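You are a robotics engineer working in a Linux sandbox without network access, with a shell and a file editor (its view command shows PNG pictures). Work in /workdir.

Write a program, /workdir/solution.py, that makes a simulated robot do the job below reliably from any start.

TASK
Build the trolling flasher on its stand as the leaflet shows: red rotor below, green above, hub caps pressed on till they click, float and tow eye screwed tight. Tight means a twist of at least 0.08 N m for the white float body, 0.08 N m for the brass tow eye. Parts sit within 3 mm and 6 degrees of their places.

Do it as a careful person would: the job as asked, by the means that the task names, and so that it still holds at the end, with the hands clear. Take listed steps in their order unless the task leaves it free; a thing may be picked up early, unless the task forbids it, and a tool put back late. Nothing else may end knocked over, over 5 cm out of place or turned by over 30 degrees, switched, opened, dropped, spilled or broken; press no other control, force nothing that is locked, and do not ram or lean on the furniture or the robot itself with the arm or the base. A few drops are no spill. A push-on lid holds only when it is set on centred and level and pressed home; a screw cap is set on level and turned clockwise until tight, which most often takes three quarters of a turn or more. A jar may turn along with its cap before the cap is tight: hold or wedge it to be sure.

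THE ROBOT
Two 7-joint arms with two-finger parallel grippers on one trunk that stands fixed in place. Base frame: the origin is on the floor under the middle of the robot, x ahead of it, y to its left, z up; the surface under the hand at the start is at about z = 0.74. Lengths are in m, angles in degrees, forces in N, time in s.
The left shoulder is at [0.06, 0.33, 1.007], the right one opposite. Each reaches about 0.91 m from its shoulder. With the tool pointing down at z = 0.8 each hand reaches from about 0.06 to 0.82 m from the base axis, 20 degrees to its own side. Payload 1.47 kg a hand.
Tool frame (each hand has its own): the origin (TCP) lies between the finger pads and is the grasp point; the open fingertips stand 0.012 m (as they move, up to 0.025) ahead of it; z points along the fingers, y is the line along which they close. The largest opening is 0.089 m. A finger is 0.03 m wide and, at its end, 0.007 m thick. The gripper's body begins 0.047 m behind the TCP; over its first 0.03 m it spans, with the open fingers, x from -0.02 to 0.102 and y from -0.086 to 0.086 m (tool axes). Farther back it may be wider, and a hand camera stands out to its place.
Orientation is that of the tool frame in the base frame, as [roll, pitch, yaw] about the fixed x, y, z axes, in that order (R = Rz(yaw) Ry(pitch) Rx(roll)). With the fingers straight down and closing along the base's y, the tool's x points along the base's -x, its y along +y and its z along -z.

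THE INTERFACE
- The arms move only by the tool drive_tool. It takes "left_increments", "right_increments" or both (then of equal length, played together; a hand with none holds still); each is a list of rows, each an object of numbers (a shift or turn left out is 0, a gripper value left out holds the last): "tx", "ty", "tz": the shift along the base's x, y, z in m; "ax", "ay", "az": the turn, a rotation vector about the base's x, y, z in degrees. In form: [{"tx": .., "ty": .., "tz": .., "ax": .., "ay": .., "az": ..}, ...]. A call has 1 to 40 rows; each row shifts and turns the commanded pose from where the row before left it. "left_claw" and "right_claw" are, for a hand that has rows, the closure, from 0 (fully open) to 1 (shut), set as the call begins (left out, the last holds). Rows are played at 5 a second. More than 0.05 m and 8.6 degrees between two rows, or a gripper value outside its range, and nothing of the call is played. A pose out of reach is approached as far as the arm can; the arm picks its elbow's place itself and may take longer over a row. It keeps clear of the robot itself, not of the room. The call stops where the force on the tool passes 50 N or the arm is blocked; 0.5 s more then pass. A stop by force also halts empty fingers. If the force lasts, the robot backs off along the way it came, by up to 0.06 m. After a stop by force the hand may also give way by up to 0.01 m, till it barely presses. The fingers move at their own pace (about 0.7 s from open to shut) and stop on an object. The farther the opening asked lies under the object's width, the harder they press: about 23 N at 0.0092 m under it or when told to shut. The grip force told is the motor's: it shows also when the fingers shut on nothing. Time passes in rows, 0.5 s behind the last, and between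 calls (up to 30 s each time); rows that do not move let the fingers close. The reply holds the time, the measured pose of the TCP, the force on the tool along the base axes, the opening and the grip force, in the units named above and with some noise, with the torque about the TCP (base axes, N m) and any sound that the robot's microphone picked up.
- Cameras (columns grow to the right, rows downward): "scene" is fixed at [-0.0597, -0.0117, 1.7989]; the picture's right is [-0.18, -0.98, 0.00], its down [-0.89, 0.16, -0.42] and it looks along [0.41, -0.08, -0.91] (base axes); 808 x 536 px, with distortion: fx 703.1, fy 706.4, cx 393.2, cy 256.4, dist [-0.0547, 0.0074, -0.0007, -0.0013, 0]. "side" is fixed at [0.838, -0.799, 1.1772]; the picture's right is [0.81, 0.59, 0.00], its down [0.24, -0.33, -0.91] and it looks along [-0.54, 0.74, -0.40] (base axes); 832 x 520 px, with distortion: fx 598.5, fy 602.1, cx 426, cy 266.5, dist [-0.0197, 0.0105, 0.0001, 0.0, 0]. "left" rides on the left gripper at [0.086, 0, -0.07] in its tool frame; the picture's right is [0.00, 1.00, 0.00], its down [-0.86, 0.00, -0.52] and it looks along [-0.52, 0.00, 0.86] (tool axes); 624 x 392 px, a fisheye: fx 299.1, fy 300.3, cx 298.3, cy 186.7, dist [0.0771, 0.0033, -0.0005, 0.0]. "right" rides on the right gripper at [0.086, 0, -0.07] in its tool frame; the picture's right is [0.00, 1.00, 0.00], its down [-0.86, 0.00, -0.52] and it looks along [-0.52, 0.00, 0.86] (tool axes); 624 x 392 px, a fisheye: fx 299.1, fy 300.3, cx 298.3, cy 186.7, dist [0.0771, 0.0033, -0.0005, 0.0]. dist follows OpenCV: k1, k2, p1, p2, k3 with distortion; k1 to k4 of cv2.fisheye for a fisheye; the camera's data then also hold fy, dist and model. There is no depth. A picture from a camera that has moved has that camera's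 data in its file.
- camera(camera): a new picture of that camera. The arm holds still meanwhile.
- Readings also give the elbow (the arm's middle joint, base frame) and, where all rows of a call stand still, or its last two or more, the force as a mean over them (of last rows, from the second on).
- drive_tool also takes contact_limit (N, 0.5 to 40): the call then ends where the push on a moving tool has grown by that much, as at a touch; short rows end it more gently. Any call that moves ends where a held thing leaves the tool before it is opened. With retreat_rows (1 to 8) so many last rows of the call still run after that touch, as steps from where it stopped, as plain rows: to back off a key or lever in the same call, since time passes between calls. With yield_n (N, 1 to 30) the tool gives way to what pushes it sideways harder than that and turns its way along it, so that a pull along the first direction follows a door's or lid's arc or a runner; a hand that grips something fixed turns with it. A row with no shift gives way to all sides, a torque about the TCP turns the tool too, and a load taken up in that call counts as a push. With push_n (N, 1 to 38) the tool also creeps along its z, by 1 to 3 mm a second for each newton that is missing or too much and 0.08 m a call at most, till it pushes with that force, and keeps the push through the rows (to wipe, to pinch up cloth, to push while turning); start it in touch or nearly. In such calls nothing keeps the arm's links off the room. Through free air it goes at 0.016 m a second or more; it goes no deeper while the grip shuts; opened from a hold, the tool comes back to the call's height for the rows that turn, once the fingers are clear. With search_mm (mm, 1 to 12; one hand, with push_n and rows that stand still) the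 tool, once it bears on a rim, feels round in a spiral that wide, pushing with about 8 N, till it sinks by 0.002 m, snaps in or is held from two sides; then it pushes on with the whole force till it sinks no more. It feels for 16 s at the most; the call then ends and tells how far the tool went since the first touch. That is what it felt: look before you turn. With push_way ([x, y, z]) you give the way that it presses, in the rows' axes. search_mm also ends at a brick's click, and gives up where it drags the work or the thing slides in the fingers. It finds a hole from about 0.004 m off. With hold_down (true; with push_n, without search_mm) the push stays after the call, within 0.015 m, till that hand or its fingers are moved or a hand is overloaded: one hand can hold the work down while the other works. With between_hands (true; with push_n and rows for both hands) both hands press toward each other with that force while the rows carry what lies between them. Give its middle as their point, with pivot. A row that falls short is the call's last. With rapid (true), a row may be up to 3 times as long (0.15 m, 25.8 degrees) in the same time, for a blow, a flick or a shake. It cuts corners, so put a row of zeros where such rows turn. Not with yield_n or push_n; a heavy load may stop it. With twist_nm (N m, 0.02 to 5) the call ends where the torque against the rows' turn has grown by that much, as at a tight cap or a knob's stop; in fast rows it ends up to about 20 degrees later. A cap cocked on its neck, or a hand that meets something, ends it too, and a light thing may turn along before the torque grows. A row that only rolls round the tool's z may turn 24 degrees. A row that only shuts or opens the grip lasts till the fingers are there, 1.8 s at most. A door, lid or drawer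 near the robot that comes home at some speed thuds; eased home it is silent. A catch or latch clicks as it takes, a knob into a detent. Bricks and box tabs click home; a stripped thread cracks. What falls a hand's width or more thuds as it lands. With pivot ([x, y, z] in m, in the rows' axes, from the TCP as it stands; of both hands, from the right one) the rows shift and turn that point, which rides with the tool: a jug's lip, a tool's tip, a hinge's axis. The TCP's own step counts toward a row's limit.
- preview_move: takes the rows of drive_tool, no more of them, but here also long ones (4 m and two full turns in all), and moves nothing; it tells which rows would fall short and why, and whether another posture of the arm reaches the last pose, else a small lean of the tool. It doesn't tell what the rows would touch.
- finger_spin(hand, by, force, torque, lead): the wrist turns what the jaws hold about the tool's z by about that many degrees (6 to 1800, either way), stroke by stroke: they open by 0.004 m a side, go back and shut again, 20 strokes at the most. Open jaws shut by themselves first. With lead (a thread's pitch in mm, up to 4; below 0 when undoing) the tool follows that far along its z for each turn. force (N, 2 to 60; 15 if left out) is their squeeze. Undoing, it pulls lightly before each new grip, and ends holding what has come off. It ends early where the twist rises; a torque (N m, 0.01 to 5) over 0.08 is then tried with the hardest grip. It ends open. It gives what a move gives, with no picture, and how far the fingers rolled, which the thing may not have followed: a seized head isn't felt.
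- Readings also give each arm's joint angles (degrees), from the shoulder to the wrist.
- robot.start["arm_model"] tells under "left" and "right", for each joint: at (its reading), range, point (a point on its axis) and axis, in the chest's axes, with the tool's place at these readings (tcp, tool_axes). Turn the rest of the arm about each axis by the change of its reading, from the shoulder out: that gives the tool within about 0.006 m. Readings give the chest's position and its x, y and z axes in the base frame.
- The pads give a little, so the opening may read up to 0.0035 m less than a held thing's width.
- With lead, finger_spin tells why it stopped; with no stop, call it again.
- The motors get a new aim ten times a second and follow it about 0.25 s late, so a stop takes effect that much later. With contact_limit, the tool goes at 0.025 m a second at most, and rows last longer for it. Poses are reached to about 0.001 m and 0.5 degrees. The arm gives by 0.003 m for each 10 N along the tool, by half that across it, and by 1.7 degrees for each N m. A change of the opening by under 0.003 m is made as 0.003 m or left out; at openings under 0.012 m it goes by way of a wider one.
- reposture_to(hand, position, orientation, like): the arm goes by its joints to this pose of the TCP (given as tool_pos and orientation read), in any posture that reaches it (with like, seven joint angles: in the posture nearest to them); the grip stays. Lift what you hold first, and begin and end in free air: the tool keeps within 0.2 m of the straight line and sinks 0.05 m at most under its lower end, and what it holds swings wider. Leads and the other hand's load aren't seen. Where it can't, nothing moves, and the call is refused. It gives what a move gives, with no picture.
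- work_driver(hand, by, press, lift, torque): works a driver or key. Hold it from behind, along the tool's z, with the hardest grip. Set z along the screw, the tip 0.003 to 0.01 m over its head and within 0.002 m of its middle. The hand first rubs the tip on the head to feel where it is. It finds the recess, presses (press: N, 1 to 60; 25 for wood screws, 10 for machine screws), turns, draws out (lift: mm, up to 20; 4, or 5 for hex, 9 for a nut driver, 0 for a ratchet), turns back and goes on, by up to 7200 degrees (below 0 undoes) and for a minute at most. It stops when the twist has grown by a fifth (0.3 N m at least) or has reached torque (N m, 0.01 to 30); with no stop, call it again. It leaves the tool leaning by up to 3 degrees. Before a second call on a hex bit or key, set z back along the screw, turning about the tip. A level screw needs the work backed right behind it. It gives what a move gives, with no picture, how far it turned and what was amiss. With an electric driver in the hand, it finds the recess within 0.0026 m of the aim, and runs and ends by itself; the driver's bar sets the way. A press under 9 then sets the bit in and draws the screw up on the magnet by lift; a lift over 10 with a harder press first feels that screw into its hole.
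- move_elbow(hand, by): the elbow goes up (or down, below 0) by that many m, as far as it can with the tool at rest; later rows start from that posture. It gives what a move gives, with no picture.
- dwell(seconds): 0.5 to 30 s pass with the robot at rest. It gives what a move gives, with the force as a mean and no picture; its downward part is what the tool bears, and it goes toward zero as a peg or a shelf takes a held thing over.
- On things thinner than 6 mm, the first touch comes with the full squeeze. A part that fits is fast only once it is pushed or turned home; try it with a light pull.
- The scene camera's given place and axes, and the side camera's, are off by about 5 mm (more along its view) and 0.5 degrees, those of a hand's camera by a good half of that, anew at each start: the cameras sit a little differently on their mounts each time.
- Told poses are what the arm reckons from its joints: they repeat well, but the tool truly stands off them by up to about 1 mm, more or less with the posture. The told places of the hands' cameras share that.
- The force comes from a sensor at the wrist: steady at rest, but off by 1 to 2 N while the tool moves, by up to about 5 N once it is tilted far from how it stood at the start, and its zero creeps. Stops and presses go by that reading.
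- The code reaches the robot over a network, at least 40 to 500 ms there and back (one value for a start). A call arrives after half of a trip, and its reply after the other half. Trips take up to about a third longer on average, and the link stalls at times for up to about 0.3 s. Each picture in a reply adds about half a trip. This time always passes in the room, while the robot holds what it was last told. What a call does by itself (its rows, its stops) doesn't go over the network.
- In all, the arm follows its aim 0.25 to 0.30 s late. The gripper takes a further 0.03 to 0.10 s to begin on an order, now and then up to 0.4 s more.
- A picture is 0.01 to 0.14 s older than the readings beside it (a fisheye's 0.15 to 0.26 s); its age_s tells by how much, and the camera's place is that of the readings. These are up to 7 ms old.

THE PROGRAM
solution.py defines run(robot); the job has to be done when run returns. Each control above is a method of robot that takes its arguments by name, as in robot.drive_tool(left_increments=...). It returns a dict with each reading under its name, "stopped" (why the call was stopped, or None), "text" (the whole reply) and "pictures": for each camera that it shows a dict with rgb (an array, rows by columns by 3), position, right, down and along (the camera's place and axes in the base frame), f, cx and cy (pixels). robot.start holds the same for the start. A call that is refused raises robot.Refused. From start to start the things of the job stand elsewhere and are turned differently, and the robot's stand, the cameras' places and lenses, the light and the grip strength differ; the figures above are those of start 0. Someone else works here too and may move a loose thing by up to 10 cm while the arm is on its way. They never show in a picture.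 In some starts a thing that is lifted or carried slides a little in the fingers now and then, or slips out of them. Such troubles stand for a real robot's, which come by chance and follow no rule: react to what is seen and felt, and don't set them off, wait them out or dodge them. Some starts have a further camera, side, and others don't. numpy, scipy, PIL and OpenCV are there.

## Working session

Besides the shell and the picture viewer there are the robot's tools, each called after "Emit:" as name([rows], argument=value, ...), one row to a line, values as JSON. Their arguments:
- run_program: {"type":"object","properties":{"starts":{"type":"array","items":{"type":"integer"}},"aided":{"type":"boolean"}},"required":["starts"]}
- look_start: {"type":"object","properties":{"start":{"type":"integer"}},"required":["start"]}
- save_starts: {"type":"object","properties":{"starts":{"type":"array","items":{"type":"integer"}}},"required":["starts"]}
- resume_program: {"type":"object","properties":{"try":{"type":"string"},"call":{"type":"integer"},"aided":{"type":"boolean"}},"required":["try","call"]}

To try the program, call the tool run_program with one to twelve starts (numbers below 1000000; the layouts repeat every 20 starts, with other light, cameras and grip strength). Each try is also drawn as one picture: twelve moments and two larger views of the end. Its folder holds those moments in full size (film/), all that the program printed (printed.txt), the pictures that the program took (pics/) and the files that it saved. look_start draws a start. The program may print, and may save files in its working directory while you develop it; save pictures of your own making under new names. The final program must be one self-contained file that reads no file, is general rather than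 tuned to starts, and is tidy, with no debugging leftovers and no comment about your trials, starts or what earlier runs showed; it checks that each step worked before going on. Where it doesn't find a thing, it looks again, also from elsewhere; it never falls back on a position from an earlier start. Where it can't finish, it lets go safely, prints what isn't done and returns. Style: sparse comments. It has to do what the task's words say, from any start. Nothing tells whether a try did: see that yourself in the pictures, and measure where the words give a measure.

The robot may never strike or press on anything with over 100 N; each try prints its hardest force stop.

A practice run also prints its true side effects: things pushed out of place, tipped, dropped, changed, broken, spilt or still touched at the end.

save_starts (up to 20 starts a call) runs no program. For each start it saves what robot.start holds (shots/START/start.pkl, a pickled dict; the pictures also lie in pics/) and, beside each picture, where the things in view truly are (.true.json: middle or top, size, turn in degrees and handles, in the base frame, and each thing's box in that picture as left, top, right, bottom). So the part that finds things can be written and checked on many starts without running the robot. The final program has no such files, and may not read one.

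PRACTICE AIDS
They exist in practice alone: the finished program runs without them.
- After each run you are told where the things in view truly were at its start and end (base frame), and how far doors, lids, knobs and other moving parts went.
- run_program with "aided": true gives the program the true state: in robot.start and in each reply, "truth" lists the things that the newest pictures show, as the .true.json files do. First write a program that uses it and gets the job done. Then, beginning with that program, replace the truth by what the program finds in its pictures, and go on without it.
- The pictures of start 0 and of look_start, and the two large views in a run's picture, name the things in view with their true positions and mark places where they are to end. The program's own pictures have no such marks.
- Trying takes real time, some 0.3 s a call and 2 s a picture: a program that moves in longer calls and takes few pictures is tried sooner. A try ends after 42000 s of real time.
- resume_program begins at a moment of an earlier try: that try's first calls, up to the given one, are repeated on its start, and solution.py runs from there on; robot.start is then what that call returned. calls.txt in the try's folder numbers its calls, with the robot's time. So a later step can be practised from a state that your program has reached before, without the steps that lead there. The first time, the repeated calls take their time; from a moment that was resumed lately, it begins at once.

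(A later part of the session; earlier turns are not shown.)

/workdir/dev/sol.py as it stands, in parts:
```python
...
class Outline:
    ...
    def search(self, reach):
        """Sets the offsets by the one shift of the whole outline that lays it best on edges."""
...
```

```bash
cd /workdir; cat dev/rv.sh dev/nt.sh; dev/rv.sh 017 2>&1 | cut -c1-220
```

```text
#!/bin/bash
cd /workdir
for r in runs/$1*; do echo == ${r#runs/}; grep -E "SETBACK|pulled|way out|Traceback" $r/notes.txt | cut -c1-110 | sed 's/ c[0-9]*\]/]/'; echo -n "presses: "; grep -E "pressed|freed" $r/notes.txt | awk '{printf "%s %s %s; ", $4,$5,($NF=="snap"?"snap":"")}'; echo; echo -n "twists: "; awk '/stroke/{l=$0; s=1; next} /====|wrench|on tower|SETBACK/{if(s){split(l,a," "); printf "%s ",a[7]}; s=0} END{if(s){split(l,a," "); printf "%s ",a[7]}; print ""}' $r/notes.txt; echo -n "downs per descent: "; awk '/before descent/{if(n)printf "%d ",n; n=0} /\] down/{n++} END{print n}' $r/notes.txt; done
#!/bin/bash
# nt.sh RUN lo hi [width]
awk -F'[][ ]' -v lo=$2 -v hi=$3 '{n=$2+0} n>=lo && n<=hi' /workdir/runs/$1/notes.txt | grep -v "making way\|posture off\|slid?\|spun?\|reposture ref\|by way of\|=====\|at grasp\|before descent" | sed 's/ c[0-9]*\]/]/; s/; the commanded pose.*measured one//; s/the force on the tool changed.*/touch/; s/(\(left\|right\) hand)//' | cut -c1-${4:-140}
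== 017_start112
[277 t415] pulled 90.0 0.2
[282 t428] pulled 90.0 -2.2
[365 t593] SETBACK Lost the bead is not in its place
[595 t937] SETBACK Lost there is no bead to be had
[626 t972] SETBACK Lost there is no bead to be had
[654 t1008] SETBACK Lost there is no bead to be had
[682 t1042] SETBACK Lost there is no bead to be had
[708 t1075] SETBACK Lost there is no bead to be had
[736 t1110] SETBACK Lost there is no bead to be had
[764 t1142] SETBACK Lost there is no bead to be had
[791 t1179] SETBACK Lost there is no bead to be had
[819 t1215] SETBACK Lost there is no bead to be had
presses: pressed 22 snap; freed 1.9 ; pressed 22 snap; 
twists: 0.04 0.35 
downs per descent: 1 1 1 1 1 1 1 1 2 1 1 1 1 1 1 1 1
== 017_start114
[286 t483] pulled 90.0 -2.6
[498 t885] SETBACK Setback the green vane had to be moved into the open
[629 t1120] pulled 90.0 -3.7
presses: freed 1.58 ; pressed 22 ; pressed 31 snap; freed 1.63 ; pressed 22 snap; 
twists: 0.03 0.15 0.15 
downs per descent: 1 1 1 1 1 1 1 1 1 1 1 1 1 1 1 1 1 1
== 017_start115
[66 t108] SETBACK Lost the fingers missed the bead
[304 t450] pulled 90.0 -2.8
[616 t948] SETBACK Setback the left arm was held up
[627 t963] SETBACK Lost the eye slipped out of the fingers
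[667 t1012] SETBACK Lost there is no eye to be had
[712 t1077] SETBACK Setback the eye had to be moved into the open
[720 t1096] SETBACK Lost the eye has been moved
[783 t1186] pulled 90.0 -3.9
presses: pressed 22 snap; pressed 22 snap; 
twists: 0.01 0.13 0.13 
downs per descent: 1 1 1 1 1 1 1 1 1 1 1 1 1 1 1 1 1 1
== 017_start116
[221 t324] SETBACK Lost the red vane slipped out of the fingers
[293 t431] SETBACK Lost the red cap is not where it was
[371 t563] pulled 90.0 -2.7
[679 t1080] pulled 90.0 -4.0
presses: freed 1.23 ; pressed 22 snap; pressed 22 snap; 
twists: 0.04 0.49 0.13 
downs per descent: 1 7 1 1 1 1 1 1 1 1 1 1 1 1 1 1 1 1
== 017_start117
[60 t115] SETBACK Lost the bead is not where it was
[218 t389] SETBACK Lost the red vane slipped out of the fingers
[261 t476] SETBACK Setback the red vane had to be moved into the open
[360 t662] pulled 90.0 -2.5
[646 t1238] SETBACK Setback the eye had to be moved into the open
[682 t1305] pulled 90.0 -3.9
presses: pressed 22 snap; pressed 22 snap; 
twists: 0.04 0.15 0.13 
downs per descent: 1 1 1 1 1 1 1 1 1 1 2 1 1 1 1 1 1 1
== 017_start118
[278 t449] pulled 90.0 -2.2
[595 t1025] SETBACK Setback the green cap did not sit right
[632 t1090] SETBACK Setback the green cap did not sit right
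[669 t1146] SETBACK Setback the green cap did not sit right
[675 t1156] SETBACK Lost the stand is not as it was
[708 t1202] SETBACK Lost the stand is not as it was
[742 t1254] SETBACK Lost the stand is not as it was
[773 t1297] SETBACK Lost the stand is not as it was
[805 t1343] SETBACK Lost the stand is not as it was
[839 t1390] SETBACK Lost the stand is not as it was
presses: pressed 22 snap; freed 8.38 ; freed 8.59 ; freed 8.48 ; freed 8.58 ; freed 8.39 ; freed 8.09 ; freed 8.28 ; freed 8.59 ; freed 8.37 ; freed 8.39 ; freed 8.93 ; freed 8.71 ; freed 8.73 ; freed 8.7 ; freed 8.72 ; 
twists: 0.02 0.14 
downs per descent: 1 1 1 1 1 1 1 1 1 1 1 1 1 1 1 1
```

```bash
cd /workdir; dev/nt.sh 017_start118 470 680 170; ls runs/017_start118 | grep show | awk -F_ '$2>=480 && $2<=720' | tr '\n' ' '
```

```text
[471 t810] on tower green vane [ 0.23 0.61 -0.24] [-1.27 1.41 -0.33] 0.98 0.69
[478 t824] examined green vane free 931.2 moved [-1.07 -1.31 3.66] tilt 2.04 179.22 0.93 0.52
[478 t824] plan 6.53 right width 12 q 1.2 lean 39.77 pass model
[481 t839] last look [-0.5 -0.15 -0.03] 0.28 0.89 0.49
[484 t845] shut 12.0 of 12 [0.1 0. 0.1] 26.0
[485 t846] hand over 2.68 width 12 q 1.68 at [0.37 0.29 0.83]
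[493 t862] grip right [-0.5 -0.2 -0.79] [-0.11 -0.06 -0.08] judge 0.95 0.65 opening 12.0
[496 t869] shut 12.0 of 12 [ 1. -1.1 -1.7] 26.2
[506 t884] sight [-0.31 1.01 1.31] [-0.02 0.01 -0.1 ] apart [ 0.4 -0.8 0.29] 0.94 0.66
[506 t884] grip left [ 1.1 0.48 -0.41] [0.4 0.37 0.68] judge 0.86 0.57 opening 12.0
[508 t890] down [-0.9 -0.23 -0.34] [-0.4 0.7 3.9]
[512 t892] on tower green vane [-0.88 -0.4 -0.14] [1.12 0.62 0.2 ] 0.98 0.76
[517 t901] flip -257.6
[517 t901] examined green cap flat 1673.24 moved [-0.33 -1.27 0.26] tilt 0.05 0.22 0.98 0.42
[517 t901] plan 1.89 right width 17.4 q 1.89 lean 0.22 set model
[519 t905] last look [-0.11 0.47 0.24] 0.07 1.0 0.8
[522 t911] shut 17.2 of 17.4 [ 0.3 0.5 -0.3] 26.1
[532 t926] sight [-0.17 -0.99 0.84] [ 0.23 -0.13 -0.24] apart [1.13 0.42 0.03] 0.95 0.63
[532 t926] grip right [ 0.16 -0.11 -0.02] [-0.08 -1.06 0. ] judge 0.88 0.61 opening 17.2
[532 t926] flip -255.3
[534 t933] stopped right stopped in row 16 : touch
[534 t933] down [1.01 0.28 8.78] [-0.5 0.2 0.6]
[537 t938] stopped right stopped in row 5 : touch
[538 t939] freed 8.38 16.9
[541 t944] stopped right stopped in row 5 : touch
[542 t946] freed 8.59 16.9
[545 t950] stopped right stopped in row 5 : touch
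[546 t951] freed 8.48 16.9
[549 t956] stopped right stopped in row 5 : touch
[550 t957] freed 8.58 16.9
[553 t962] stopped right stopped in row 5 : touch
[554 t964] freed 8.39 16.9
[558 t966] on tower green cap [0.81 0.15 8.75] [ 6.59 1.21 -3.77] 0.77 0.6
[565 t976] sight [0.54 0.04 0.64] [ 0.39 -0.13 0.09] apart [-0.21 -0.12 -0.44] 0.95 0.53
[565 t976] on tower green cap [-0.06 0.64 8.74] [5.47 1.66 2.32] 0.99 0.64
[565 t976] plan 1.91 right width 17.4 q 1.89 lean 5.86 set model
[569 t986] last look [-0.26 -0.45 -0.06] 0.33 0.99 0.72
[572 t992] shut 17.7 of 17.4 [0.2 0.5 0. ] 25.9
[575 t997] stopped right stopped in row 5 : touch
[576 t999] freed 8.09 17.9
[580 t1004] freed 8.28 17.9
[584 t1010] freed 8.59 17.9
[588 t1016] freed 8.37 17.9
[592 t1022] freed 8.39 17.9
[594 t1024] glide off [ 0.25 -0.88 4.68] [-0.2 0.2 -0.5]
[595 t1025] SETBACK Setback the green cap did not sit right
[602 t1037] sight [ 0.23 -2.23 -0.07] [ 0.61 -0.04 0.62] apart [ 0.16 1.09 -0.59] 0.95 0.43
[602 t1037] on tower green cap [0.63 1.86 8.89] [5.11 1.91 1.46] 0.99 0.61
[602 t1037] plan 1.91 right width 17.4 q 1.89 lean 5.77 set model
[606 t1049] last look [0.37 0.15 0.48] 0.25 0.99 0.73
[609 t1056] shut 17.2 of 17.4 [ 0. 0.5 -0.2] 26.2
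[612 t1061] stopped right stopped in row 5 : touch
[613 t1062] freed 8.93 17.7
[617 t1068] freed 8.71 17.9
[621 t1073] freed 8.73 17.9
[625 t1080] freed 8.7 17.7
[629 t1085] freed 8.72 17.7
[631 t1088] glide off [0.66 0.04 4.83] [ 0.2 0.5 -0.3]
[632 t1090] SETBACK Setback the green cap did not sit right
[639 t1100] sight [ 1.54 -0.8 0.84] [ 0.43 -0.01 0.07] apart [-1.32 0.04 -2.43] 0.93 0.4
[639 t1100] on tower green cap [0.37 1.21 9.47] [5.35 0.96 1.37] 0.99 0.61
[639 t1100] plan 1.91 right width 17.4 q 1.89 lean 5.73 set model
[643 t1109] last look [ 0.34 -1.47 -0.39] 0.3 0.98 0.67
[646 t1115] shut 17.7 of 17.4 [0.1 0.5 0.1] 25.7
[649 t1120] stopped right stopped in row 8 : touch
[650 t1122] freed 7.36 16.9
[654 t1127] freed 7.15 16.4
[658 t1132] freed 7.36 16.9
[662 t1138] freed 7.25 16.9
[666 t1143] freed 7.26 16.9
[668 t1145] glide off [0.32 0.97 5.06] [ 0. 0.8 -0.1]
[669 t1146] SETBACK Setback the green cap did not sit right
[675 t1156] sight [ 0.75 0.62 -2.88] [ -0.47 -0.56 -10.42] apart [-1.22 -0.57 3.09] 0.84 0.21
[675 t1156] SETBACK Lost the stand is not as it was
show_0481_062_last_look.jpg show_0493_063_hand_over.jpg show_0506_064_aim_green_vane.jpg show_0512_065_placed_green_vane.jpg show_0517_066_examine_green_cap.jpg show_0519_067_last_look.jpg show_0532_068_aim_green_cap.jpg show_0558_069_placed_green_cap.jpg show_0565_070_placed_green_cap.jpg show_0569_071_last_look.jpg show_0602_072_placed_green_cap.jpg show_0606_073_last_look.jpg show_0639_074_placed_green_cap.jpg show_0643_075_last_look.jpg show_0675_076_no_tower.jpg show_0708_077_no_tower.jpg 
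```

```bash
cd /workdir; dev/nt.sh 017_start112 335 400 400; cat dev/mont.py; ls runs/017_start112 | grep show | awk -F_ '$2>=340 && $2<=400' | tr '\n' ' '
```

```text
[341 t556] examined bead flat 219.53 moved [ 0.25 -0.09 -0.19] tilt 0.02 0.01 0.84 0.54
[341 t556] plan 1.87 right width 14.8 q 1.87 lean 0.01 set model
[343 t561] last look [ 0.17 -0.27 -0.29] 0.01 0.82 0.71
[346 t567] shut 13.9 of 14.8 [ 1. 0.7 -0.7] 21.0
[353 t578] sight [-0.13 0.22 1.34] [ 0.03 -0.28 0.86] apart [ 0.76 -0.36 -1.21] 0.79 0.81
[353 t578] grip right [-1.99 -0.19 1.44] [ 0.06 -1.44 0. ] judge 0.76 0.48 opening 13.9
[355 t582] stopped right stopped in row 10 : touch
[355 t582] down [-0.09 -0.51 62.47] [ 0.4 0.1 -0.1]
[356 t584] heard thud, thud
[359 t584] on tower bead [ 4.64 -4.26 3.45] [-0.05 0.95 -0.51] 0.0 0.27
[365 t593] sight [-0.17 0.97 0.06] [-0.32 0.06 -1.62] apart [ 0.02 -0.27 -0.45] 0.81 0.78
[365 t593] on tower bead [-4.96 0.49 14.26] [ 0.44 -0.42 3.37] 0.0 0.3
[365 t593] SETBACK Lost the bead is not in its place
[394 t626] survey [0.42 0.07] 109.12 [('green cap', [389, -214, 754], 0, 1966), ('green hub', [327, -337, 758], 22, 2330), ('green vane', [333, -256, 767], 19, 927), ('green vane', [496, -236, 764], 39, 1327), ('green vane', [471, -170, 768], 0, 1161), ('green vane', [315, -116, 748], 74, 1096), ('bead', [434, 231, 758], 0, 249), ('eye', [370, -144, 757], 103, 763)]
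[399 t643] sight [ 0.04 0.2 -0.09] [ 0.06 -0.16 0.7 ] apart [-0.97 -0.39 0.12] 0.79 0.78
[399 t643] on tower bead [-6.61 2.81 2.31] [-0.68 0.3 0.65] 0.0 0.17
import sys,glob,cv2,numpy as np,re
# mont.py RUN PATTERN [lo hi] [cols] -> tmp/m.jpg
run,pat=sys.argv[1:3]; lo,hi=(int(sys.argv[3]),int(sys.argv[4])) if len(sys.argv)>4 else (0,9999); W=int(sys.argv[5]) if len(sys.argv)>5 else 1440
F=[f for f in sorted(glob.glob(f'/workdir/runs/{run}/show_*.jpg')) if re.search(pat,f.split('/')[-1]) and lo<=int(f.split('show_')[1][:4])<=hi]
rows=[[]]
for f in F:
    im=cv2.imread(f)
    if rows[-1] and sum(i.shape[1] for i in rows[-1])+im.shape[1]>W: rows.append([])
    rows[-1].append(im)
w=max(sum(i.shape[1] for i in r) for r in rows); out=[]
for r in rows:
    h=max(i.shape[0] for i in r); x=np.hstack([np.pad(i,((0,h-i.shape[0]),(0,0),(0,0))) for i in r]); out.append(np.pad(x,((0,0),(0,w-x.shape[1]),(0,0))))
cv2.imwrite('/workdir/tmp/m.jpg',np.vstack(out),[cv2.IMWRITE_JPEG_QUALITY,92]); print(len(F),np.vstack(out).shape)
show_0341_040_examine_bead.jpg show_0343_041_last_look.jpg show_0353_042_aim_bead.jpg show_0359_043_placed_bead.jpg show_0365_044_placed_bead.jpg show_0399_045_placed_bead.jpg 
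```

```bash
cd /workdir; dev/nt.sh 017_start118 380 475 170; python dev/mont.py 017_start118 'placed|aim|no_tower' 400 570; cp tmp/m.jpg tmp/m1.jpg;  python dev/mont.py 017_start112 '.' 340 366
```

```text
[380 t674] on tower green hub [ 0.44 -0.36 -0.24] [-0.21 1.4 -0.63] 0.99 0.69
[388 t686] examined green vane free 946.53 moved [-0.38 -0.48 0.97] tilt 98.14 97.6 0.99 0.63
[388 t686] plan 5.72 right width 1 q 1.05 lean 43.02 pass model
[393 t694] last look [-0.13 0. 0.23] 0.5 0.96 0.77
[396 t699] shut 1.3 of 1 [0.4 0.6 0.5] 21.7
[397 t700] hand over 1.84 width 12 q 1.12 at [ 0.46 -0.16 0.86]
[403 t710] grip right [-0.4 -0.05 0.65] [-0.81 -1.39 0.18] judge 0.91 0.7 opening 1.3
[406 t716] shut 12.0 of 12 [ 0.5 0. -0.7] 26.0
[415 t728] sight [0.06 0.33 1.26] [-0.03 -0.33 0.93] apart [ 0.56 0.32 -0.19] 0.94 0.71
[415 t728] grip left [-0.55 -0.14 -0.65] [ 0.32 -0.07 0.01] judge 0.97 0.67 opening 12.0
[417 t733] down [-0.04 0.42 0.03] [-0.5 -0.3 1.5]
[421 t736] on tower green vane [-0.58 0.74 -0.13] [0.67 1.85 0.37] 0.96 0.67
[426 t743] examined green vane seated 914.0 moved [-0.25 -0.06 -0.27] tilt 1.36 0.97 0.95 0.38
[426 t743] plan 2.28 right width 12 q 1.1 lean 19.18 set model
[428 t746] last look [ 0.12 -0.96 1.14] 0.38 0.99 0.73
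[431 t752] shut 12.0 of 12 [0.7 0.6 0.2] 26.3
[440 t764] sight [ 0.33 -1.15 0.93] [ 1.65 -0.96 0.14] apart [-0.91 -0.1 -0.9 ] 0.94 0.65
[440 t764] grip right [-0.28 0.06 0.9 ] [ 0.43 -0.45 -0.38] judge 0.96 0.71 opening 12.0
[442 t770] down [0.4 0.55 0.15] [0. 0. 3.3]
[446 t772] on tower green vane [-0.56 0.49 0.52] [0.77 0.86 0.37] 0.95 0.74
[452 t782] examined green vane seated 971.53 moved [-1. -0.66 -0.16] tilt 1.48 0.76 0.95 0.24
[452 t782] plan 2.55 right width 12 q 1.1 lean 19.9 set model
[454 t785] last look [ 0.23 -0.59 0.78] 0.1 0.98 0.69
[457 t791] shut 12.0 of 12 [0.3 0.2 0. ] 26.0
[465 t803] sight [-0.49 -0.32 1.27] [ 2.34 -0.22 -0.07] apart [ 0.4 -0.87 -1.4 ] 0.9 0.66
[465 t803] grip right [ 1.1 0.32 -0.32] [-0.43 1.08 -0.24] judge 0.96 0.68 opening 12.0
[467 t808] down [ 0.57 0.11 -0.46] [ 0. -0.4 3. ]
[471 t810] on tower green vane [ 0.23 0.61 -0.24] [-1.27 1.41 -0.33] 0.98 0.69
11 (2160, 1440, 3)
5 (1020, 1440, 3)
```

View /workdir/tmp/m1.jpg

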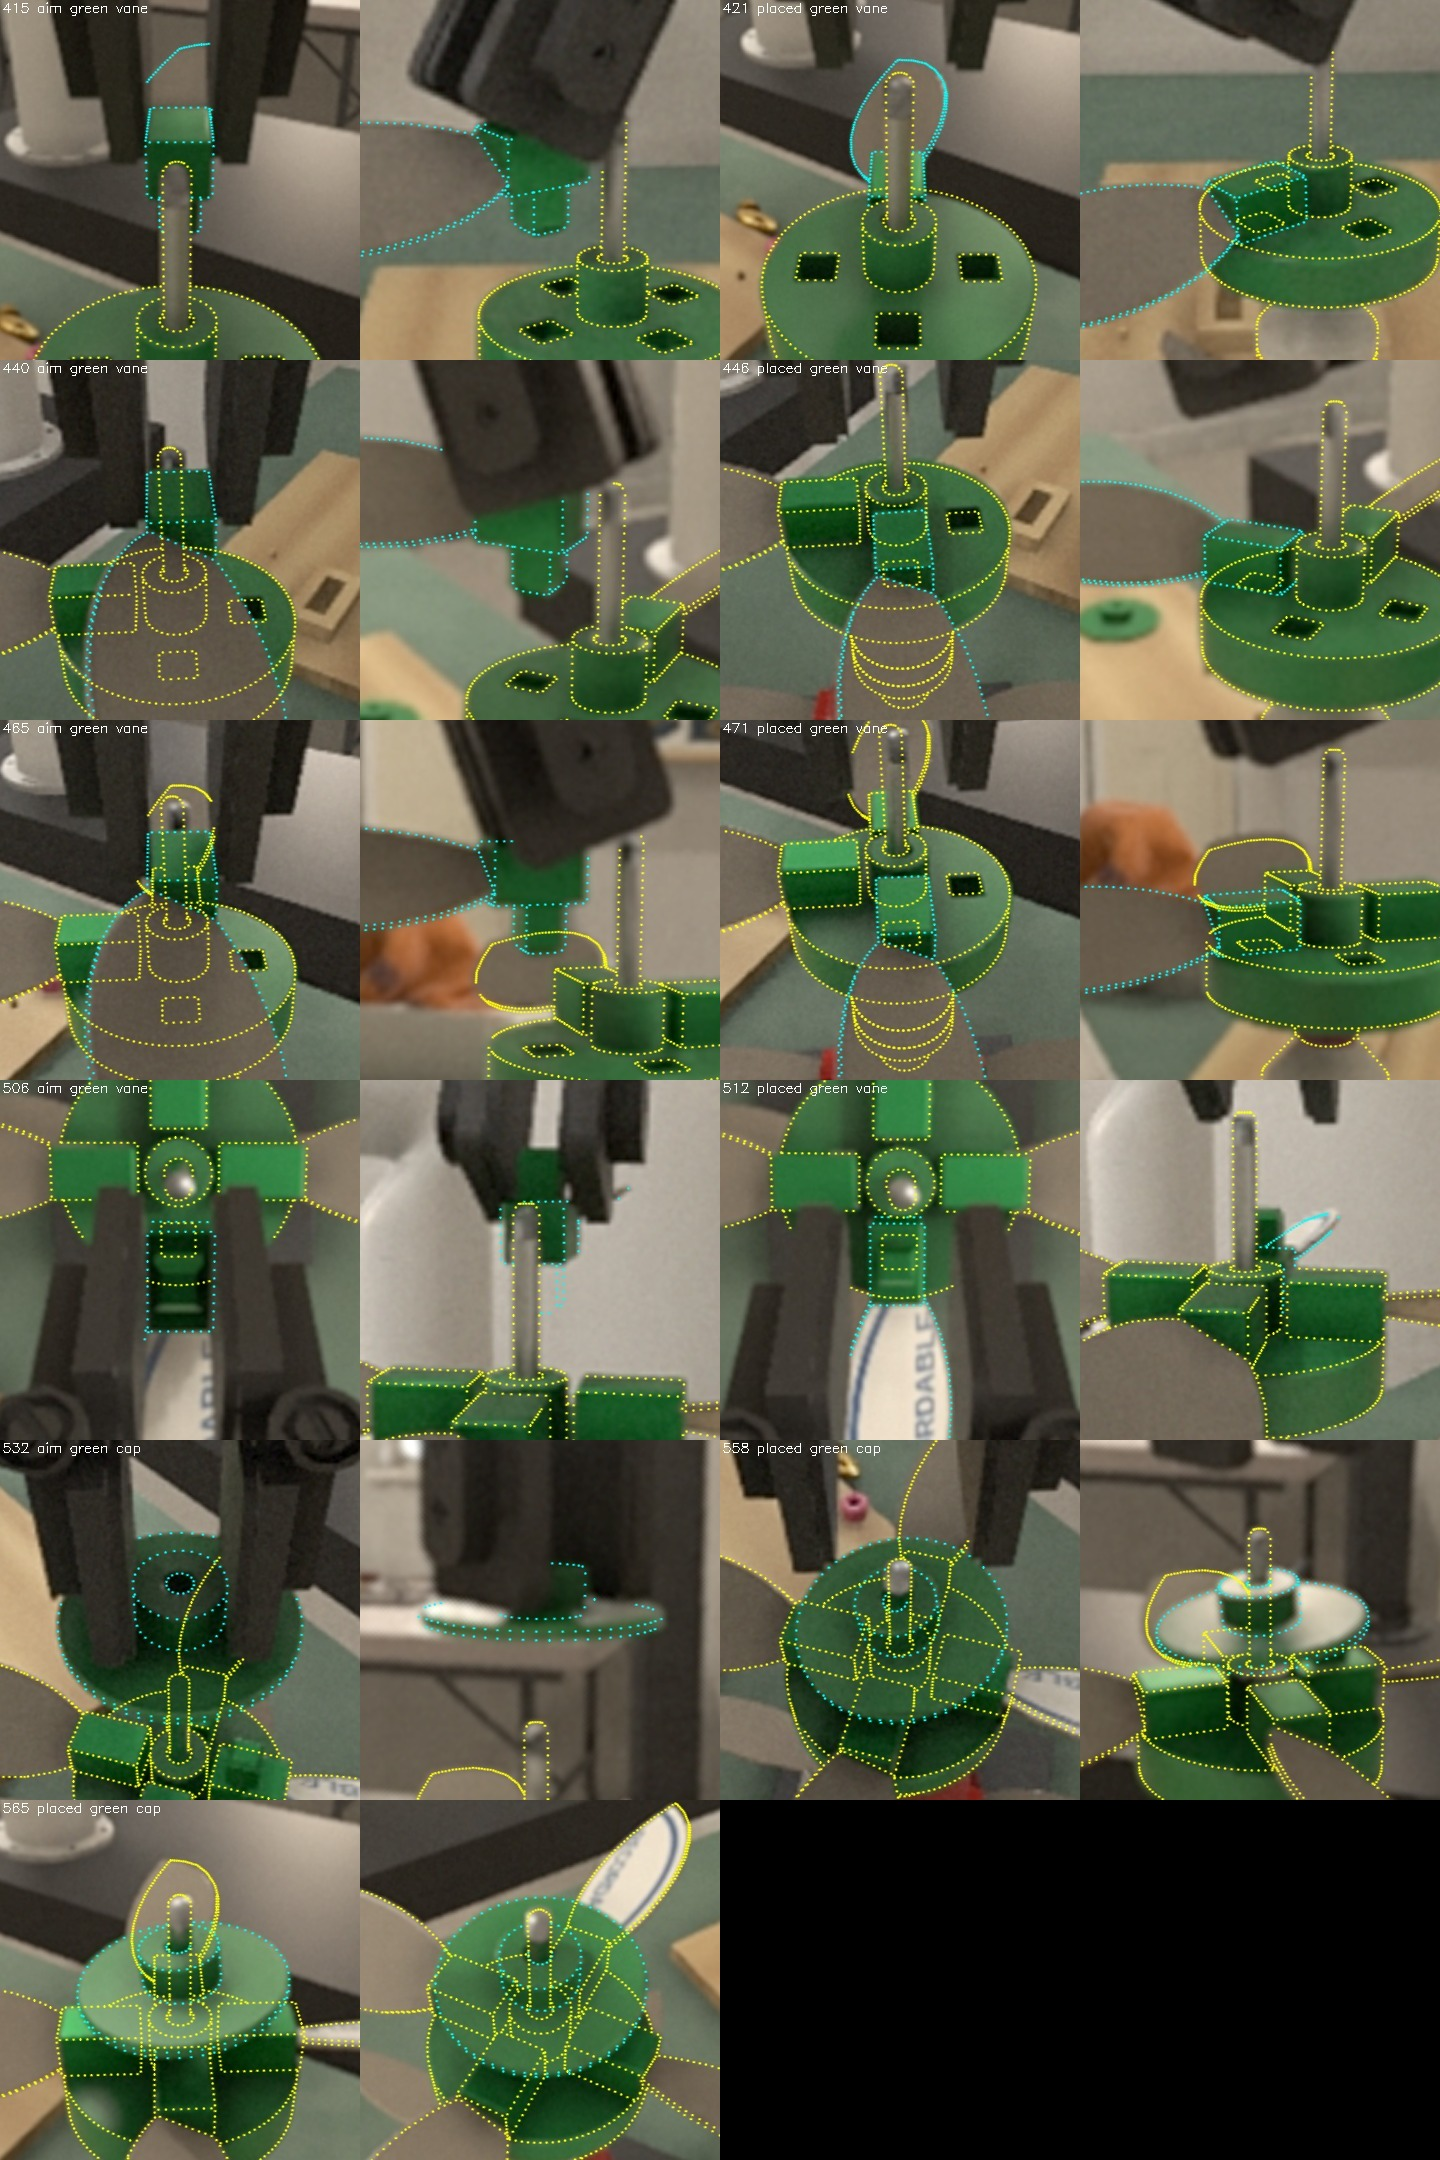

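View /workdir/tmp/m.jpg

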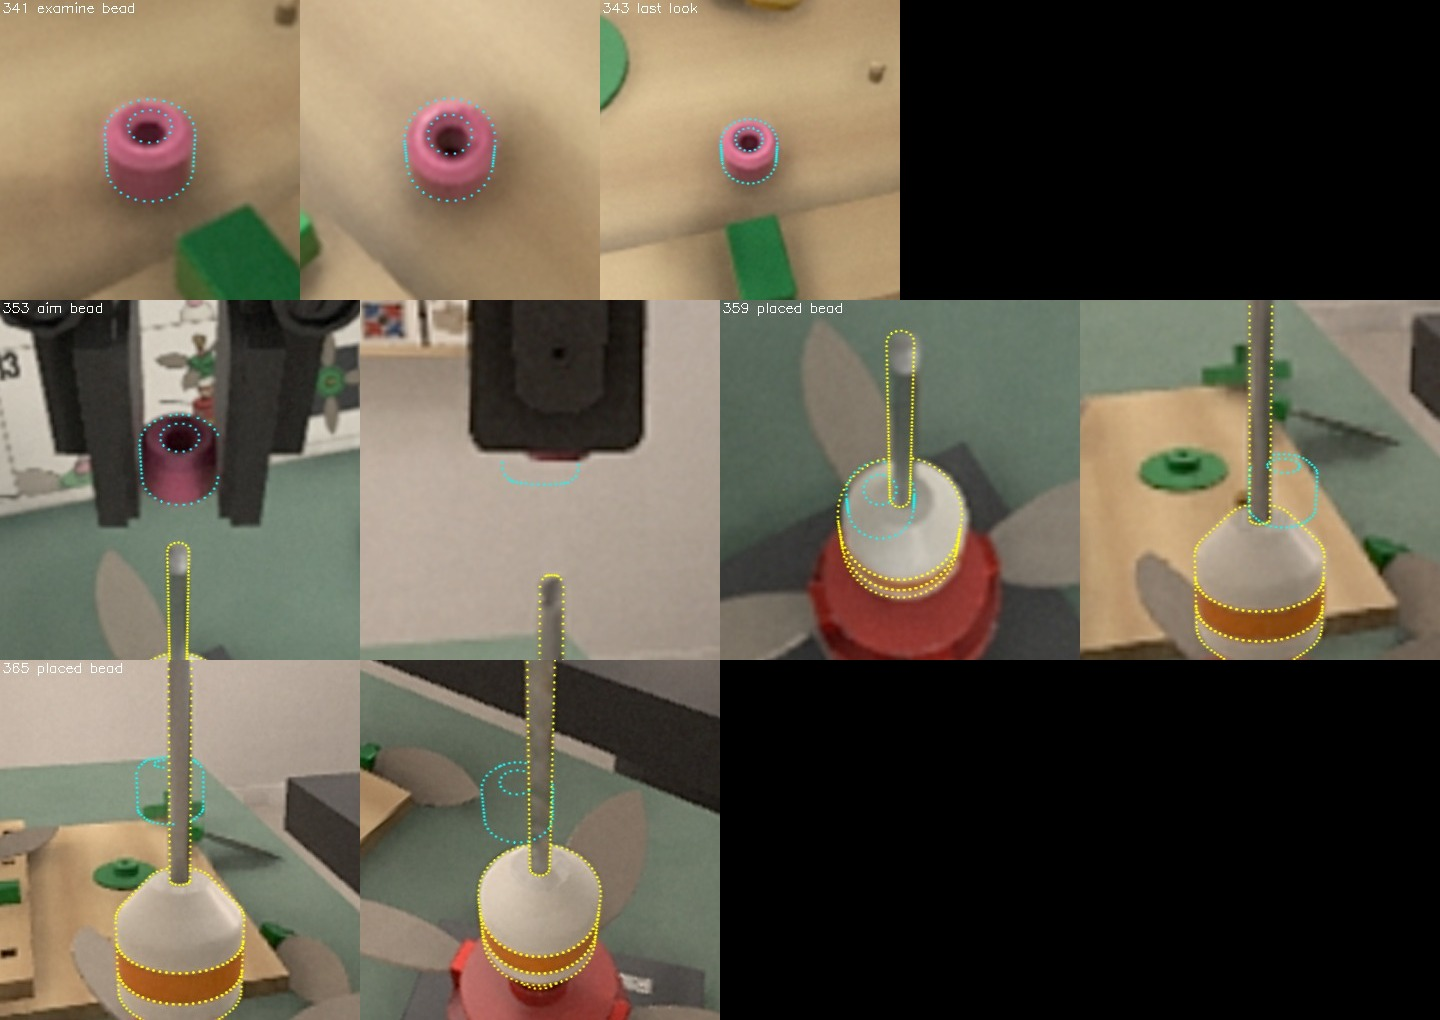

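```bash
cd /workdir; for s in 114 115; do echo == $s; grep -n "stopped" runs/017_start$s/notes.txt | grep -v "changed" | cut -c1-330; done; dev/nt.sh 017_start115 605 730 200
```

```text
== 114
158:[333 t611 c60] stopped left stopped in row 5 (left hand): the torque grew by the amount asked; the commanded pose is now the measured one [0.3 0.3 0.8] [-0.04 -0.07 -0.02]
243:[492 t875 c87] stopped right stopped in row 1 (right hand): the force on the tool passed its limit at 50 N (the readings are from after the stop); the commanded pose is now the me [-0.3 -0.2 1.8] [-0.09 -0.02 0.02]
328:[662 t1219 c112] stopped left stopped in row 11 (left hand): the torque grew by the amount asked; the commanded pose is now the measured one [0.2 0.8 1.5] [-0.17 0.03 -0.11]
== 115
152:[337 t547 c81] stopped right stopped in row 20 (right hand): the torque grew by the amount asked; the commanded pose is now the measured one [ 0.5 -0.1 0.8] [ 0.08 0.02 -0.04]
162:[353 t568 c82] stopped right stopped in row 4 (right hand): the torque grew by the amount asked; the commanded pose is now the measured one [ 0.3 -0.2 0.3] [-0.02 0.05 -0.02]
302:[616 t948 c119] stopped left stopped in row 6 (left hand): the force on the tool passed its limit at 50 N (the readings are from after the stop) (hand on the other arm); the comma [-1. 0. 2.9] [ 0.33 -0.07 0.13]
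313:[627 t963 c119] stopped left stopped in row 6 (left hand): the held thing left the tool; the commanded pose is now the measured one [-0.5 -0.3 0.9] [0.16 0.01 0.12]
370:[816 t1281 c157] stopped left stopped in row 11 (left hand): the torque grew by the amount asked; the commanded pose is now the measured one [-0.8 -0.1 1. ] [ 0.08 -0.08 -0.09]
[605 t933] grip right [-0.85 -0.24 3.19] [-2.91 -1. 0.96] judge 0.9 0.66 opening 13.2
[609 t940] shut 4.0 of 4.0 [-1.3 1.1 1.2] 20.2
[616 t948] stopped left stopped in row 6 : the force on the tool passed its limit at 50 N (the readings are from after the stop) (hand on the other arm); the comma [-1. 0. 2.9] [ 0.33 -0.07 0.13]
[616 t948] SETBACK Setback the left arm was held up
[617 t950] glide off [ 16.2 -22.55 10.6 ] [ 0.3 -0.3 -0.5]
[627 t963] heard thud
[627 t963] stopped left stopped in row 6 : the held thing left the tool [-0.5 -0.3 0.9] [0.16 0.01 0.12]
[627 t963] SETBACK Lost the eye slipped out of the fingers
[628 t965] glide off [-1.1 -1.6 -1.2] [ 0.3 -0.6 -0.7]
[662 t1002] survey [0.43 0.06] 34.22 [('eye', [499, -381, 745], 103, 734)]
[667 t1012] examined eye free 582.95 moved [ 1.1 -0.15 3.32] tilt 102.75 99.88 0.91 0.53
[667 t1012] no plan
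[667 t1012] SETBACK Lost there is no eye to be had
[694 t1042] survey [0.43 0.06] 34.22 [('eye', [499, -381, 745], 103, 814)]
[699 t1052] examined eye flat 600.23 moved [ 0.92 -0.09 0.37] tilt 102.76 102.72 0.88 0.34
[699 t1052] no plan
[699 t1052] plan 5.12 right width 26.0 q 2.66 lean 57.72 move model
[703 t1059] last look [0.17 0.66 0.45] 0.13 0.93 0.78
[706 t1065] shut 26.0 of 26.0 [ 0.1 0. -0.5] 22.2
[710 t1075] stopped right stopped in row 11 : touch
[710 t1075] put down [ 0.35 -0.23 0.76] up [-0. -0.71 0.71] drop 1.0 [0.25 0.26 1.66]
[712 t1077] SETBACK Setback the eye had to be moved into the open
[718 t1082] examined eye free 255.22 moved [-4.29 0.7 -7.98] tilt 44.8 58.53 0.91 0.37
[718 t1082] no plan
[718 t1082] plan 1.18 right width 4.0 q 0.53 lean 38.18 move model
[720 t1096] last look [0.88 0.26 0.87] 0.24 0.87 0.23
[720 t1096] SETBACK Lost the eye has been moved
```

```bash
cd /workdir; cat > tmp/s1.py <<'E'
import glob,re
import numpy as np
for f in sorted(glob.glob('runs/01[3-7]*/notes.txt')):
    kind=None; out=[]; W=[]
    for l in open(f):
        m=re.search(r'======== step (\d+) (.*) \[',l)
        if m: kind=m.group(2); st=m.group(1)
        m=re.search(r'before descent \[(.*)\] entry ([\d.]+)',l)
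        if m: entry=float(m.group(2))
        m=re.search(r'\] down \[(.*?)\]',l)
        if m:
            z=float(m.group(1).split()[2])
            if z>2.5 and kind not in('float','eye'): out.append(f'{kind}{st}:{z:.1f}/{entry:.0f}')
        m=re.search(r'shut ([\d.]+) of 14.8',l)
        if m: W.append(m.group(1))
    print(f[5:17],' '.join(out),'|',' '.join(W))
E
python tmp/s1.py; cat src/c_parts.py src/k_tower.py
```

```text
013_start2/n bead1:55.5/55 bead1:55.5/55 red hub2:37.4/43 red cap7:12.1/18 | 14.9
013_start5/n bead1:49.8/55 red hub2:36.8/43 red cap7:12.5/18 bead9:61.3/67 green cap15:25.2/30 | 14.9 14.9 14.9
013_start8/n red cap7:18.9/18 red cap7:18.8/18 green hub10:48.0/55 bead16:13.8/20 | 14.7 14.4 14.1
014_start101 red hub2:43.4/43 red hub2:37.6/43 red cap7:12.6/18 bead9:60.9/67 green hub10:49.4/55 green cap15:24.8/30 bead16:13.7/20 | 14.0 14.8 14.0
014_start102 keel0:14.3/16 red hub2:37.4/43 red cap7:12.2/18 bead9:59.8/67 green hub10:48.8/55 green cap15:24.5/30 bead16:13.8/20 | 14.8 14.0 14.8
014_start108 bead1:49.4/55 red hub2:37.0/43 red vane3:8.2/10 red vane3:8.7/10 red vane3:8.4/10 red vane3:8.3/10 green cap15:24.6/30 | 14.0 14.8 14.4
015_start100 bead1:49.4/55 red cap7:13.0/18 bead9:60.8/67 green cap15:24.5/30 bead16:14.0/20 | 14.8 14.4 14.8
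015_start104 bead1:49.2/55 red cap7:12.8/18 bead9:60.8/67 green hub10:49.3/55 green cap15:23.5/30 bead16:13.6/20 | 13.9 14.9 14.5
015_start107 bead1:55.4/55 bead1:55.3/55 bead1:55.2/55 bead1:55.4/55 bead1:55.2/55 bead1:49.2/55 red hub2:37.4/43 red cap7:13.3/18 | 13.9 13.9 14.5
015_start113 bead1:55.9/55 bead1:56.2/55 bead1:50.1/55 red hub2:37.6/43 red vane4:8.5/10 red vane4:8.4/10 red vane4:8.5/10 red vane4:8.5/10 red vane4:8.6/10 red cap7:12.5/18 bead9:60.5/67 green cap15:24.2/30 bead16:17.6/20 bead16:17.5/20 bead16:17.7/20 bead16:17.7/20 bead16:17.3/20 bead16:17.4/20 bead16:17.4/20 bead16:17.3/20 bead16:17.5/20 bead16:17.2/20 | 14.4 14.0 14.9
015_start119 bead1:48.7/55 red hub2:43.2/43 red hub2:37.2/43 red cap7:12.9/18 green hub10:36.9/55 bead16:13.7/20 | 13.9 14.8 14.8
016_start103 keel0:15.4/16 red hub2:37.4/43 bead9:66.8/67 bead9:67.2/67 green hub10:48.9/55 | 14.8 14.8 14.8
016_start105 red cap7:18.3/18 bead9:60.9/67 bead16:13.1/20 | 14.3 14.8 14.0
016_start106 red hub2:37.1/43 red cap7:13.0/18 bead9:60.5/67 green hub10:47.6/55 bead16:13.5/20 | 14.8 14.0 14.8
016_start109 red vane6:8.8/10 red cap7:12.2/18 bead9:59.0/67 green hub10:49.1/55 bead16:14.4/20 | 14.8 14.4 14.0
016_start110 bead1:49.2/55 red hub2:36.8/43 red cap7:17.6/18 bead9:59.9/67 green hub10:48.7/55 bead16:13.8/20 | 14.4 14.1 14.1
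016_start111 bead1:49.0/55 red hub2:12.8/43 red hub2:50.0/43 red hub2:56.4/43 red hub2:56.2/43 red hub2:50.1/43 red hub2:50.4/43 red hub2:50.1/43 red hub2:50.3/43 red hub2:50.5/43 red hub2:50.4/43 red hub2:50.3/43 red hub2:50.3/43 red hub2:50.7/43 red hub2:50.2/43 red hub2:50.2/43 red hub2:50.6/43 red hub2:50.5/43 red hub2:50.5/43 red hub2:50.2/43 red hub2:50.3/43 red hub2:13.5/43 red hub2:49.3/43 red hub2:49.6/43 red hub2:49.9/43 red hub2:50.1/43 red hub2:49.8/43 red hub2:49.8/43 red hub2:49.9/43 red hub2:50.0/43 red hub2:50.0/43 red hub2:49.9/43 red hub2:50.1/43 red hub2:50.0/43 red hub2:50.1/43 red hub2:50.1/43 red hub2:50.2/43 red hub2:50.3/43 red hub2:50.2/43 red hub2:49.7/43 red hub2:50.1/43 red hub2:13.5/43 red hub2:49.7/43 red hub2:55.9/43 red hub2:56.0/43 red hub2:50.1/43 red hub2:50.1/43 red hub2:50.2/43 red hub2:50.4/43 red hub2:50.4/43 red hub2:50.4/43 red hub2:50.1/43 red hub2:50.3/43 red hub2:50.4/43 red hub2:50.1/43 red hub2:50.1/43 red hub2:50.8/43 red hub2:50.2/43 red hub2:50.5/43 red hub2:50.3/43 red hub2:50.1/43 red hub2:13.3/43 red hub2:13.2/43 red hub2:12.8/43 | 14.1
017_start112 bead1:48.8/55 red hub2:37.4/43 bead9:62.5/67 bead9:60.8/67 green cap15:24.9/30 | 13.9 13.9 13.9
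017_start114 bead1:49.8/55 red cap7:12.2/18 bead9:61.3/67 green hub10:48.8/55 green cap15:23.5/30 bead16:12.4/20 | 14.4 14.8 14.4
017_start115 bead1:48.8/55 red hub2:26.1/43 bead9:60.9/67 green hub10:48.8/55 bead16:13.7/20 | 0.0 14.4 14.4 14.9
017_start116 bead1:52.5/55 bead1:52.4/55 bead1:52.4/55 bead1:52.3/55 bead1:52.2/55 bead1:52.5/55 bead1:46.4/55 red cap7:12.2/18 green hub10:48.5/55 bead16:12.5/20 | 14.7 14.7 14.7
017_start117 bead1:49.4/55 red hub2:37.1/43 green hub10:54.1/55 green hub10:36.8/55 bead16:12.1/20 | 13.9 13.9 14.9
017_start118 bead1:49.4/55 red hub2:25.8/43 green cap15:8.8/30 | 14.0 14.8
RED, GREEN, PINK, GOLD, ORANGE, PALE, GREY, WOOD, MAT, HOLE = range(10)
HOLE_RADIUS = 17 * MM


def bore(radius, height):
    return [(lathe((radius, height), sides=16), Z), (lathe((radius, 0), sides=16), -Z)]


def vane_shape(colour):
    x = np.array([11, 16, 23, 31, 40, 49, 58, 67, 75, 82.0])
    w = np.array([6.8, 9.65, 12.5, 14.4, 15.3, 14.9, 13.15, 10.1, 5.6, 0.3])
    leaf = np.vstack([np.c_[x, side * w, np.full(len(x), z)] for side in (-1, 1) for z in (-0.5, 0.5)])
    leaf = leaf @ turn(X * (30 if colour == RED else -30)).T + [0, 0, 5.5]
    peg = np.vstack([box((-4, 4), (-4, 4), (-9, 0)), oblong((-3, 3), (-3, 3), -10)])
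    return Shape([(box((-7.5, 11), (-6, 6), (0, 11)), colour), (peg, colour), (leaf, PALE)])


def hub_shape(colour):
    holes = [(oblong((12.9, 21.1), (-4.1, 4.1), z) @ turn(Z * 90 * k).T, side)
             for k in range(4) for z, side in ((11.7, Z), (0, -Z))]
    return Shape([(lathe((28.2, 0), (28.2, 11.7), sides=64), colour), (lathe((7.3, 11.7), (7.3, 24)), colour)],
                 holes + bore(3.2, 24), spacing=2)


def cap_shape(colour):
    return Shape([(lathe((23.5, 0), (23.5, 1.5), sides=64), colour), (lathe((8.7, 1.5), (8.7, 10.3)), colour)],
                 bore(2.6, 10.3), spacing=2)


def eye_shape():
    outline = ((6.4, 7.6), (13, 14.9), (11.7, 26.1), (7.2, 29.7))
    plate = np.array([(side * w, y, z) for w, z in outline for side in (-1, 1) for y in (-2, 2)])
    holes = [(lathe((3.6, 2), sides=16) @ turn(X * side * -90).T + [0, 0, 21.5], side * Y) for side in (-1, 1)]
    return Shape([(lathe((7, 0), (7, 8)), GOLD), (plate, GOLD)], holes + [(lathe((2.4, 0), sides=12), -Z)])


def pins(*places):
    return [(box((x - 2, x + 2), (y - 2, y + 2), (12, 17)), WOOD) for x, y in places]


def finger_tip(opening):
    """How far (mm) the fingertips stand ahead of the tool's origin."""
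    return math.sqrt(55 ** 2 - (opening / 2 - 8.98) ** 2) - 30.04


@functools.lru_cache(64)
def finger_shape(opening):
    tip, solids = finger_tip(opening), []
    for side in (-1, 1):
        a, b, c, d = side * (opening / 2 + np.array([0, 2.4, 7.2, 14]))
        for half, y, end in ((14.7, (a, b), tip - 1.2), (15, (b, c), tip)):
            solids.append((np.vstack([box((-half, half), y, (tip - 40, end - 1.5)), box((-13.3, 13.3), y, (end,))]), GREY))
        solids.append((box((-7, 7), (c, d), (tip - 40, tip - 11)), GREY))
    return Shape(solids)


@functools.lru_cache(64)
def link_shape(opening):
    """The links behind the fingers, and the gripper's housing."""
    tip, half = finger_tip(opening), opening / 2
    swung = math.atan2(half - 8.98, tip + 30.04) - math.atan2(35.5, 42)
    elbow = np.array([35, -91]) + np.array([[52, 20], [40, -2]]) @ turn(Z * -math.degrees(swung))[:2, :2].T
    link = [(half + 3, tip - 40), (half + 16, tip - 38), (half + 34, tip - 58), (14, -76), (35, -98), *elbow]
    solids = [np.array([(x, side * y, z) for y, z in link for x in (-15, 15)]) for side in (-1, 1)]
    return Shape([(vertices, GREY) for vertices in solids + [box((-22, 32), (-53, 53), (-110, -47))]], spacing=6)


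def gripper(T, opening):
    opening = max(0, round(opening * 2) / 2)
    return [(finger_shape(opening), T), (link_shape(opening), T), (WRIST, T)]


WRIST = Shape([(vertices, GREY) for vertices in (
    lathe((45, -290), (45, -100), sides=12), box((-57, -22), (-18, 18), (-122, -85)), box((69, 104), (-16, 16), (-93, -57)),
    np.vstack([box((30, 45), (-7, 7), (-132, -118)), box((78, 92), (-7, 7), (-90, -76))]))], spacing=8)
BEAD = Shape([(lathe((6, 0), (7.4, 1.5), (7.4, 10.5), (6, 12)), PINK)], bore(3.6, 12), spacing=1.2)
KEEL = Shape([(box((-18, 18), (-6, 6), (0, 32)), GOLD), (lathe((2.35, 32), (2.35, 85.8), (1.4, 87), sides=16), PALE)])
FLOAT = Shape([(lathe((8, 0), (8, 7.4)), GOLD), (lathe((8.3, 7.4), (15, 15), (15, 21)), PALE),
               (lathe((15, 21), (15, 29)), ORANGE), (lathe((15, 29), (15, 35), (7.3, 44)), PALE),
               (lathe((2.35, 44), (2.35, 109.8), (1.4, 111), sides=16), PALE)])
EYE = eye_shape()
STAND = Shape([(box((-60, 60), (-60, 60), (0, 12)), GREY), (box((-28.1, 28.1), (-15.4, 15.4), (12, 31.7)), PALE)],
              [(oblong((-18.2, 18.2), (-6.2, 6.2), 31.7), Z)], spacing=3)
BOARD = [(box((-115, 115), (-130, 130), (0, 12)), WOOD), (box((18, 42), (-120, 120), (12, 24)), WOOD)]
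TRAY = Shape(BOARD + pins((-80, 95), (-80, 45), (-25, 82)), spacing=5)
KEEL_TRAY = Shape(BOARD + pins((-80, -45), (-80, -95)) + [(box((-45, -15), (-108, -52), (12, 24)), WOOD)], spacing=5)
RACK_SEATS = [pose(None, np.array([30, y, 24]) * MM) for y in (-93, -31, 31, 93)]
KEEL_SEAT = pose(turn(Z * 90), np.array([-30, -80, 13]) * MM)
SLOT = Shape([(box((-20, 20), (-8, 8), (0, 22)), HOLE)], spacing=10)
SLOT_PLACES = {KEEL_TRAY: KEEL_SEAT, STAND: pose(None, Z * 16 * MM)}


# --------------------------------------------------------------- the tower

# The leaflet's order, with the height (mm) of each part's seat above the table.
STEPS = [('keel', 16), ('bead', 48), ('red hub', 60), *[('red vane', 72)] * 4, ('red cap', 84.5), ('float', 96.7),
         ('bead', 140.7), ('green hub', 152.7), *[('green vane', 164.7)] * 4, ('green cap', 177.2), ('bead', 187.6), ('eye', 201.2)]
SCREWED = ('float', 'eye')
KEEL_ROD = Shape([(vertices / MM, colour) for vertices, colour in KEEL.solids[1:]])


def bodies_of(things):
    return [(thing.shape, thing.T) for thing in things]


class Tower:
    """What has been built on the stand so far."""

    def __init__(self, room):
        self.room, self.parts = room, []

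    @property
    def wanted(self):
        return KINDS[STEPS[len(self.parts)][0]]

    @property
    def complete(self):
        return len(self.parts) == len(STEPS)

    def needs(self, kind):
        return sum(name == kind.name for name, _ in STEPS[len(self.parts):])

    def last(self, *sorts):
        return next((part for part in reversed(self.parts) if part.kind.sort in sorts), None)

    def seats(self):
        """The poses in which the next part is at home."""
        if self.wanted.sort != 'vane':
            seat = shifted(self.room.stand, Z * STEPS[len(self.parts)][1] * MM)
            step = self.wanted.spin if self.wanted.sort in ('keel', 'hub') else 15
            return np.array([seat @ pose(turn(Z * a)) for a in range(0, 360, step)])
        holes = [T @ pose(None, [HOLE_RADIUS, 0, 0.012]) for T in twins(self.last('hub').kind, self.last('hub').T)]
        return np.array([T for T in holes if all(gap(T, part.T)[0] > 0.005 for part in self.parts)])

    def top(self):
        """The height at which the next part begins to go in."""
        if self.wanted.sort in ('keel', 'vane'):
            return self.seats()[0, 2, 3] + (0.016 if self.wanted.sort == 'keel' else 0.01)
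        shaft = self.last('keel', 'float')
        return apply(shaft.T, shaft.shape.vertices)[:, 2].max()

    def entry(self):
        return self.top() - self.seats()[0, 2, 3]

    def touches(self, point):
        return any(part.shape.distance(apply(inv(part.T), point[None]))[0] < 3 * MM for part in self.parts)

    def spins(self):
        """The angles by which the top rotor may have spun unseen: the likelier ones, then the others."""
        if not any(part.kind.sort == 'hub' for part in self.head()):
            return []
        blades = [part.T[:3, 0] for part in self.head() if part.kind.sort == 'vane']
        period = 360 if norm(sum(blades)) > 0.5 else 180 if len(blades) == 2 else 90
        return [(-36, -24, -12, 12, 24, 36), range(48, period - 47, 12)][:1 + (period > 90)]

    def head(self):
        """The topmost parts that turn as one."""
        base = self.last('float') or self.last('hub') or self.last('keel')
        return self.parts[self.parts.index(base):] if base else []

    def landmark(self, F):
        """The shape, in the frame F, by which the next seat is found, and the bodies that only stand in the way."""
        head = self.head()
        if not head:
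            return joined([(STAND, inv(F) @ self.room.stand)]), self.room.trays
        bodies = bodies_of(head) + [(KEEL_ROD, self.parts[0].T)] * (head[0].kind.sort == 'hub')
        rest = [part for part in self.parts[1:] if part not in head]
        return joined([(shape, inv(F) @ T) for shape, T in bodies]), bodies_of(rest) + [(STAND, self.room.stand)]

    def move(self, D):
        for part in self.parts:
            part.T = D @ part.T
        self.room.stand = D @ self.room.stand

    def follow(self, D):
        """Takes over how a sighting found the top of the tower shifted, and its rotor spun."""
        centre = np.r_[self.room.stand[:2, 3], self.parts[-1].T[2, 3] if self.parts else TABLE]
        for part in self.head() if self.spins() else ():
            part.T = turned(part.T, turn(Z * heading(D[:3, 0])), centre)
        self.move(pose(None, (apply(D, centre) - centre) * [1, 1, 0]))


def sits(kind, T, seat):
    """Whether a part in this pose is at home on the seat, or on the thread that leads there."""
    if kind.sort == 'bead' and T[2, 2] < 0:
        T = twins(kind, T)[-1]
    x, y, z = apply(inv(seat), T[:3, 3])
    if kind.sort in SCREWED:
        return max(abs(z), math.hypot(x, y)) < 5 * MM
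    askew = gap(T, seat)[1] if kind.sort in ('keel', 'vane') else angle(T[:3, 2], seat[:3, 2])
    return abs(z) < 2.5 * MM and math.hypot(x, y) < 3.5 * MM and (askew < 6 or kind.sort == 'bead')
```

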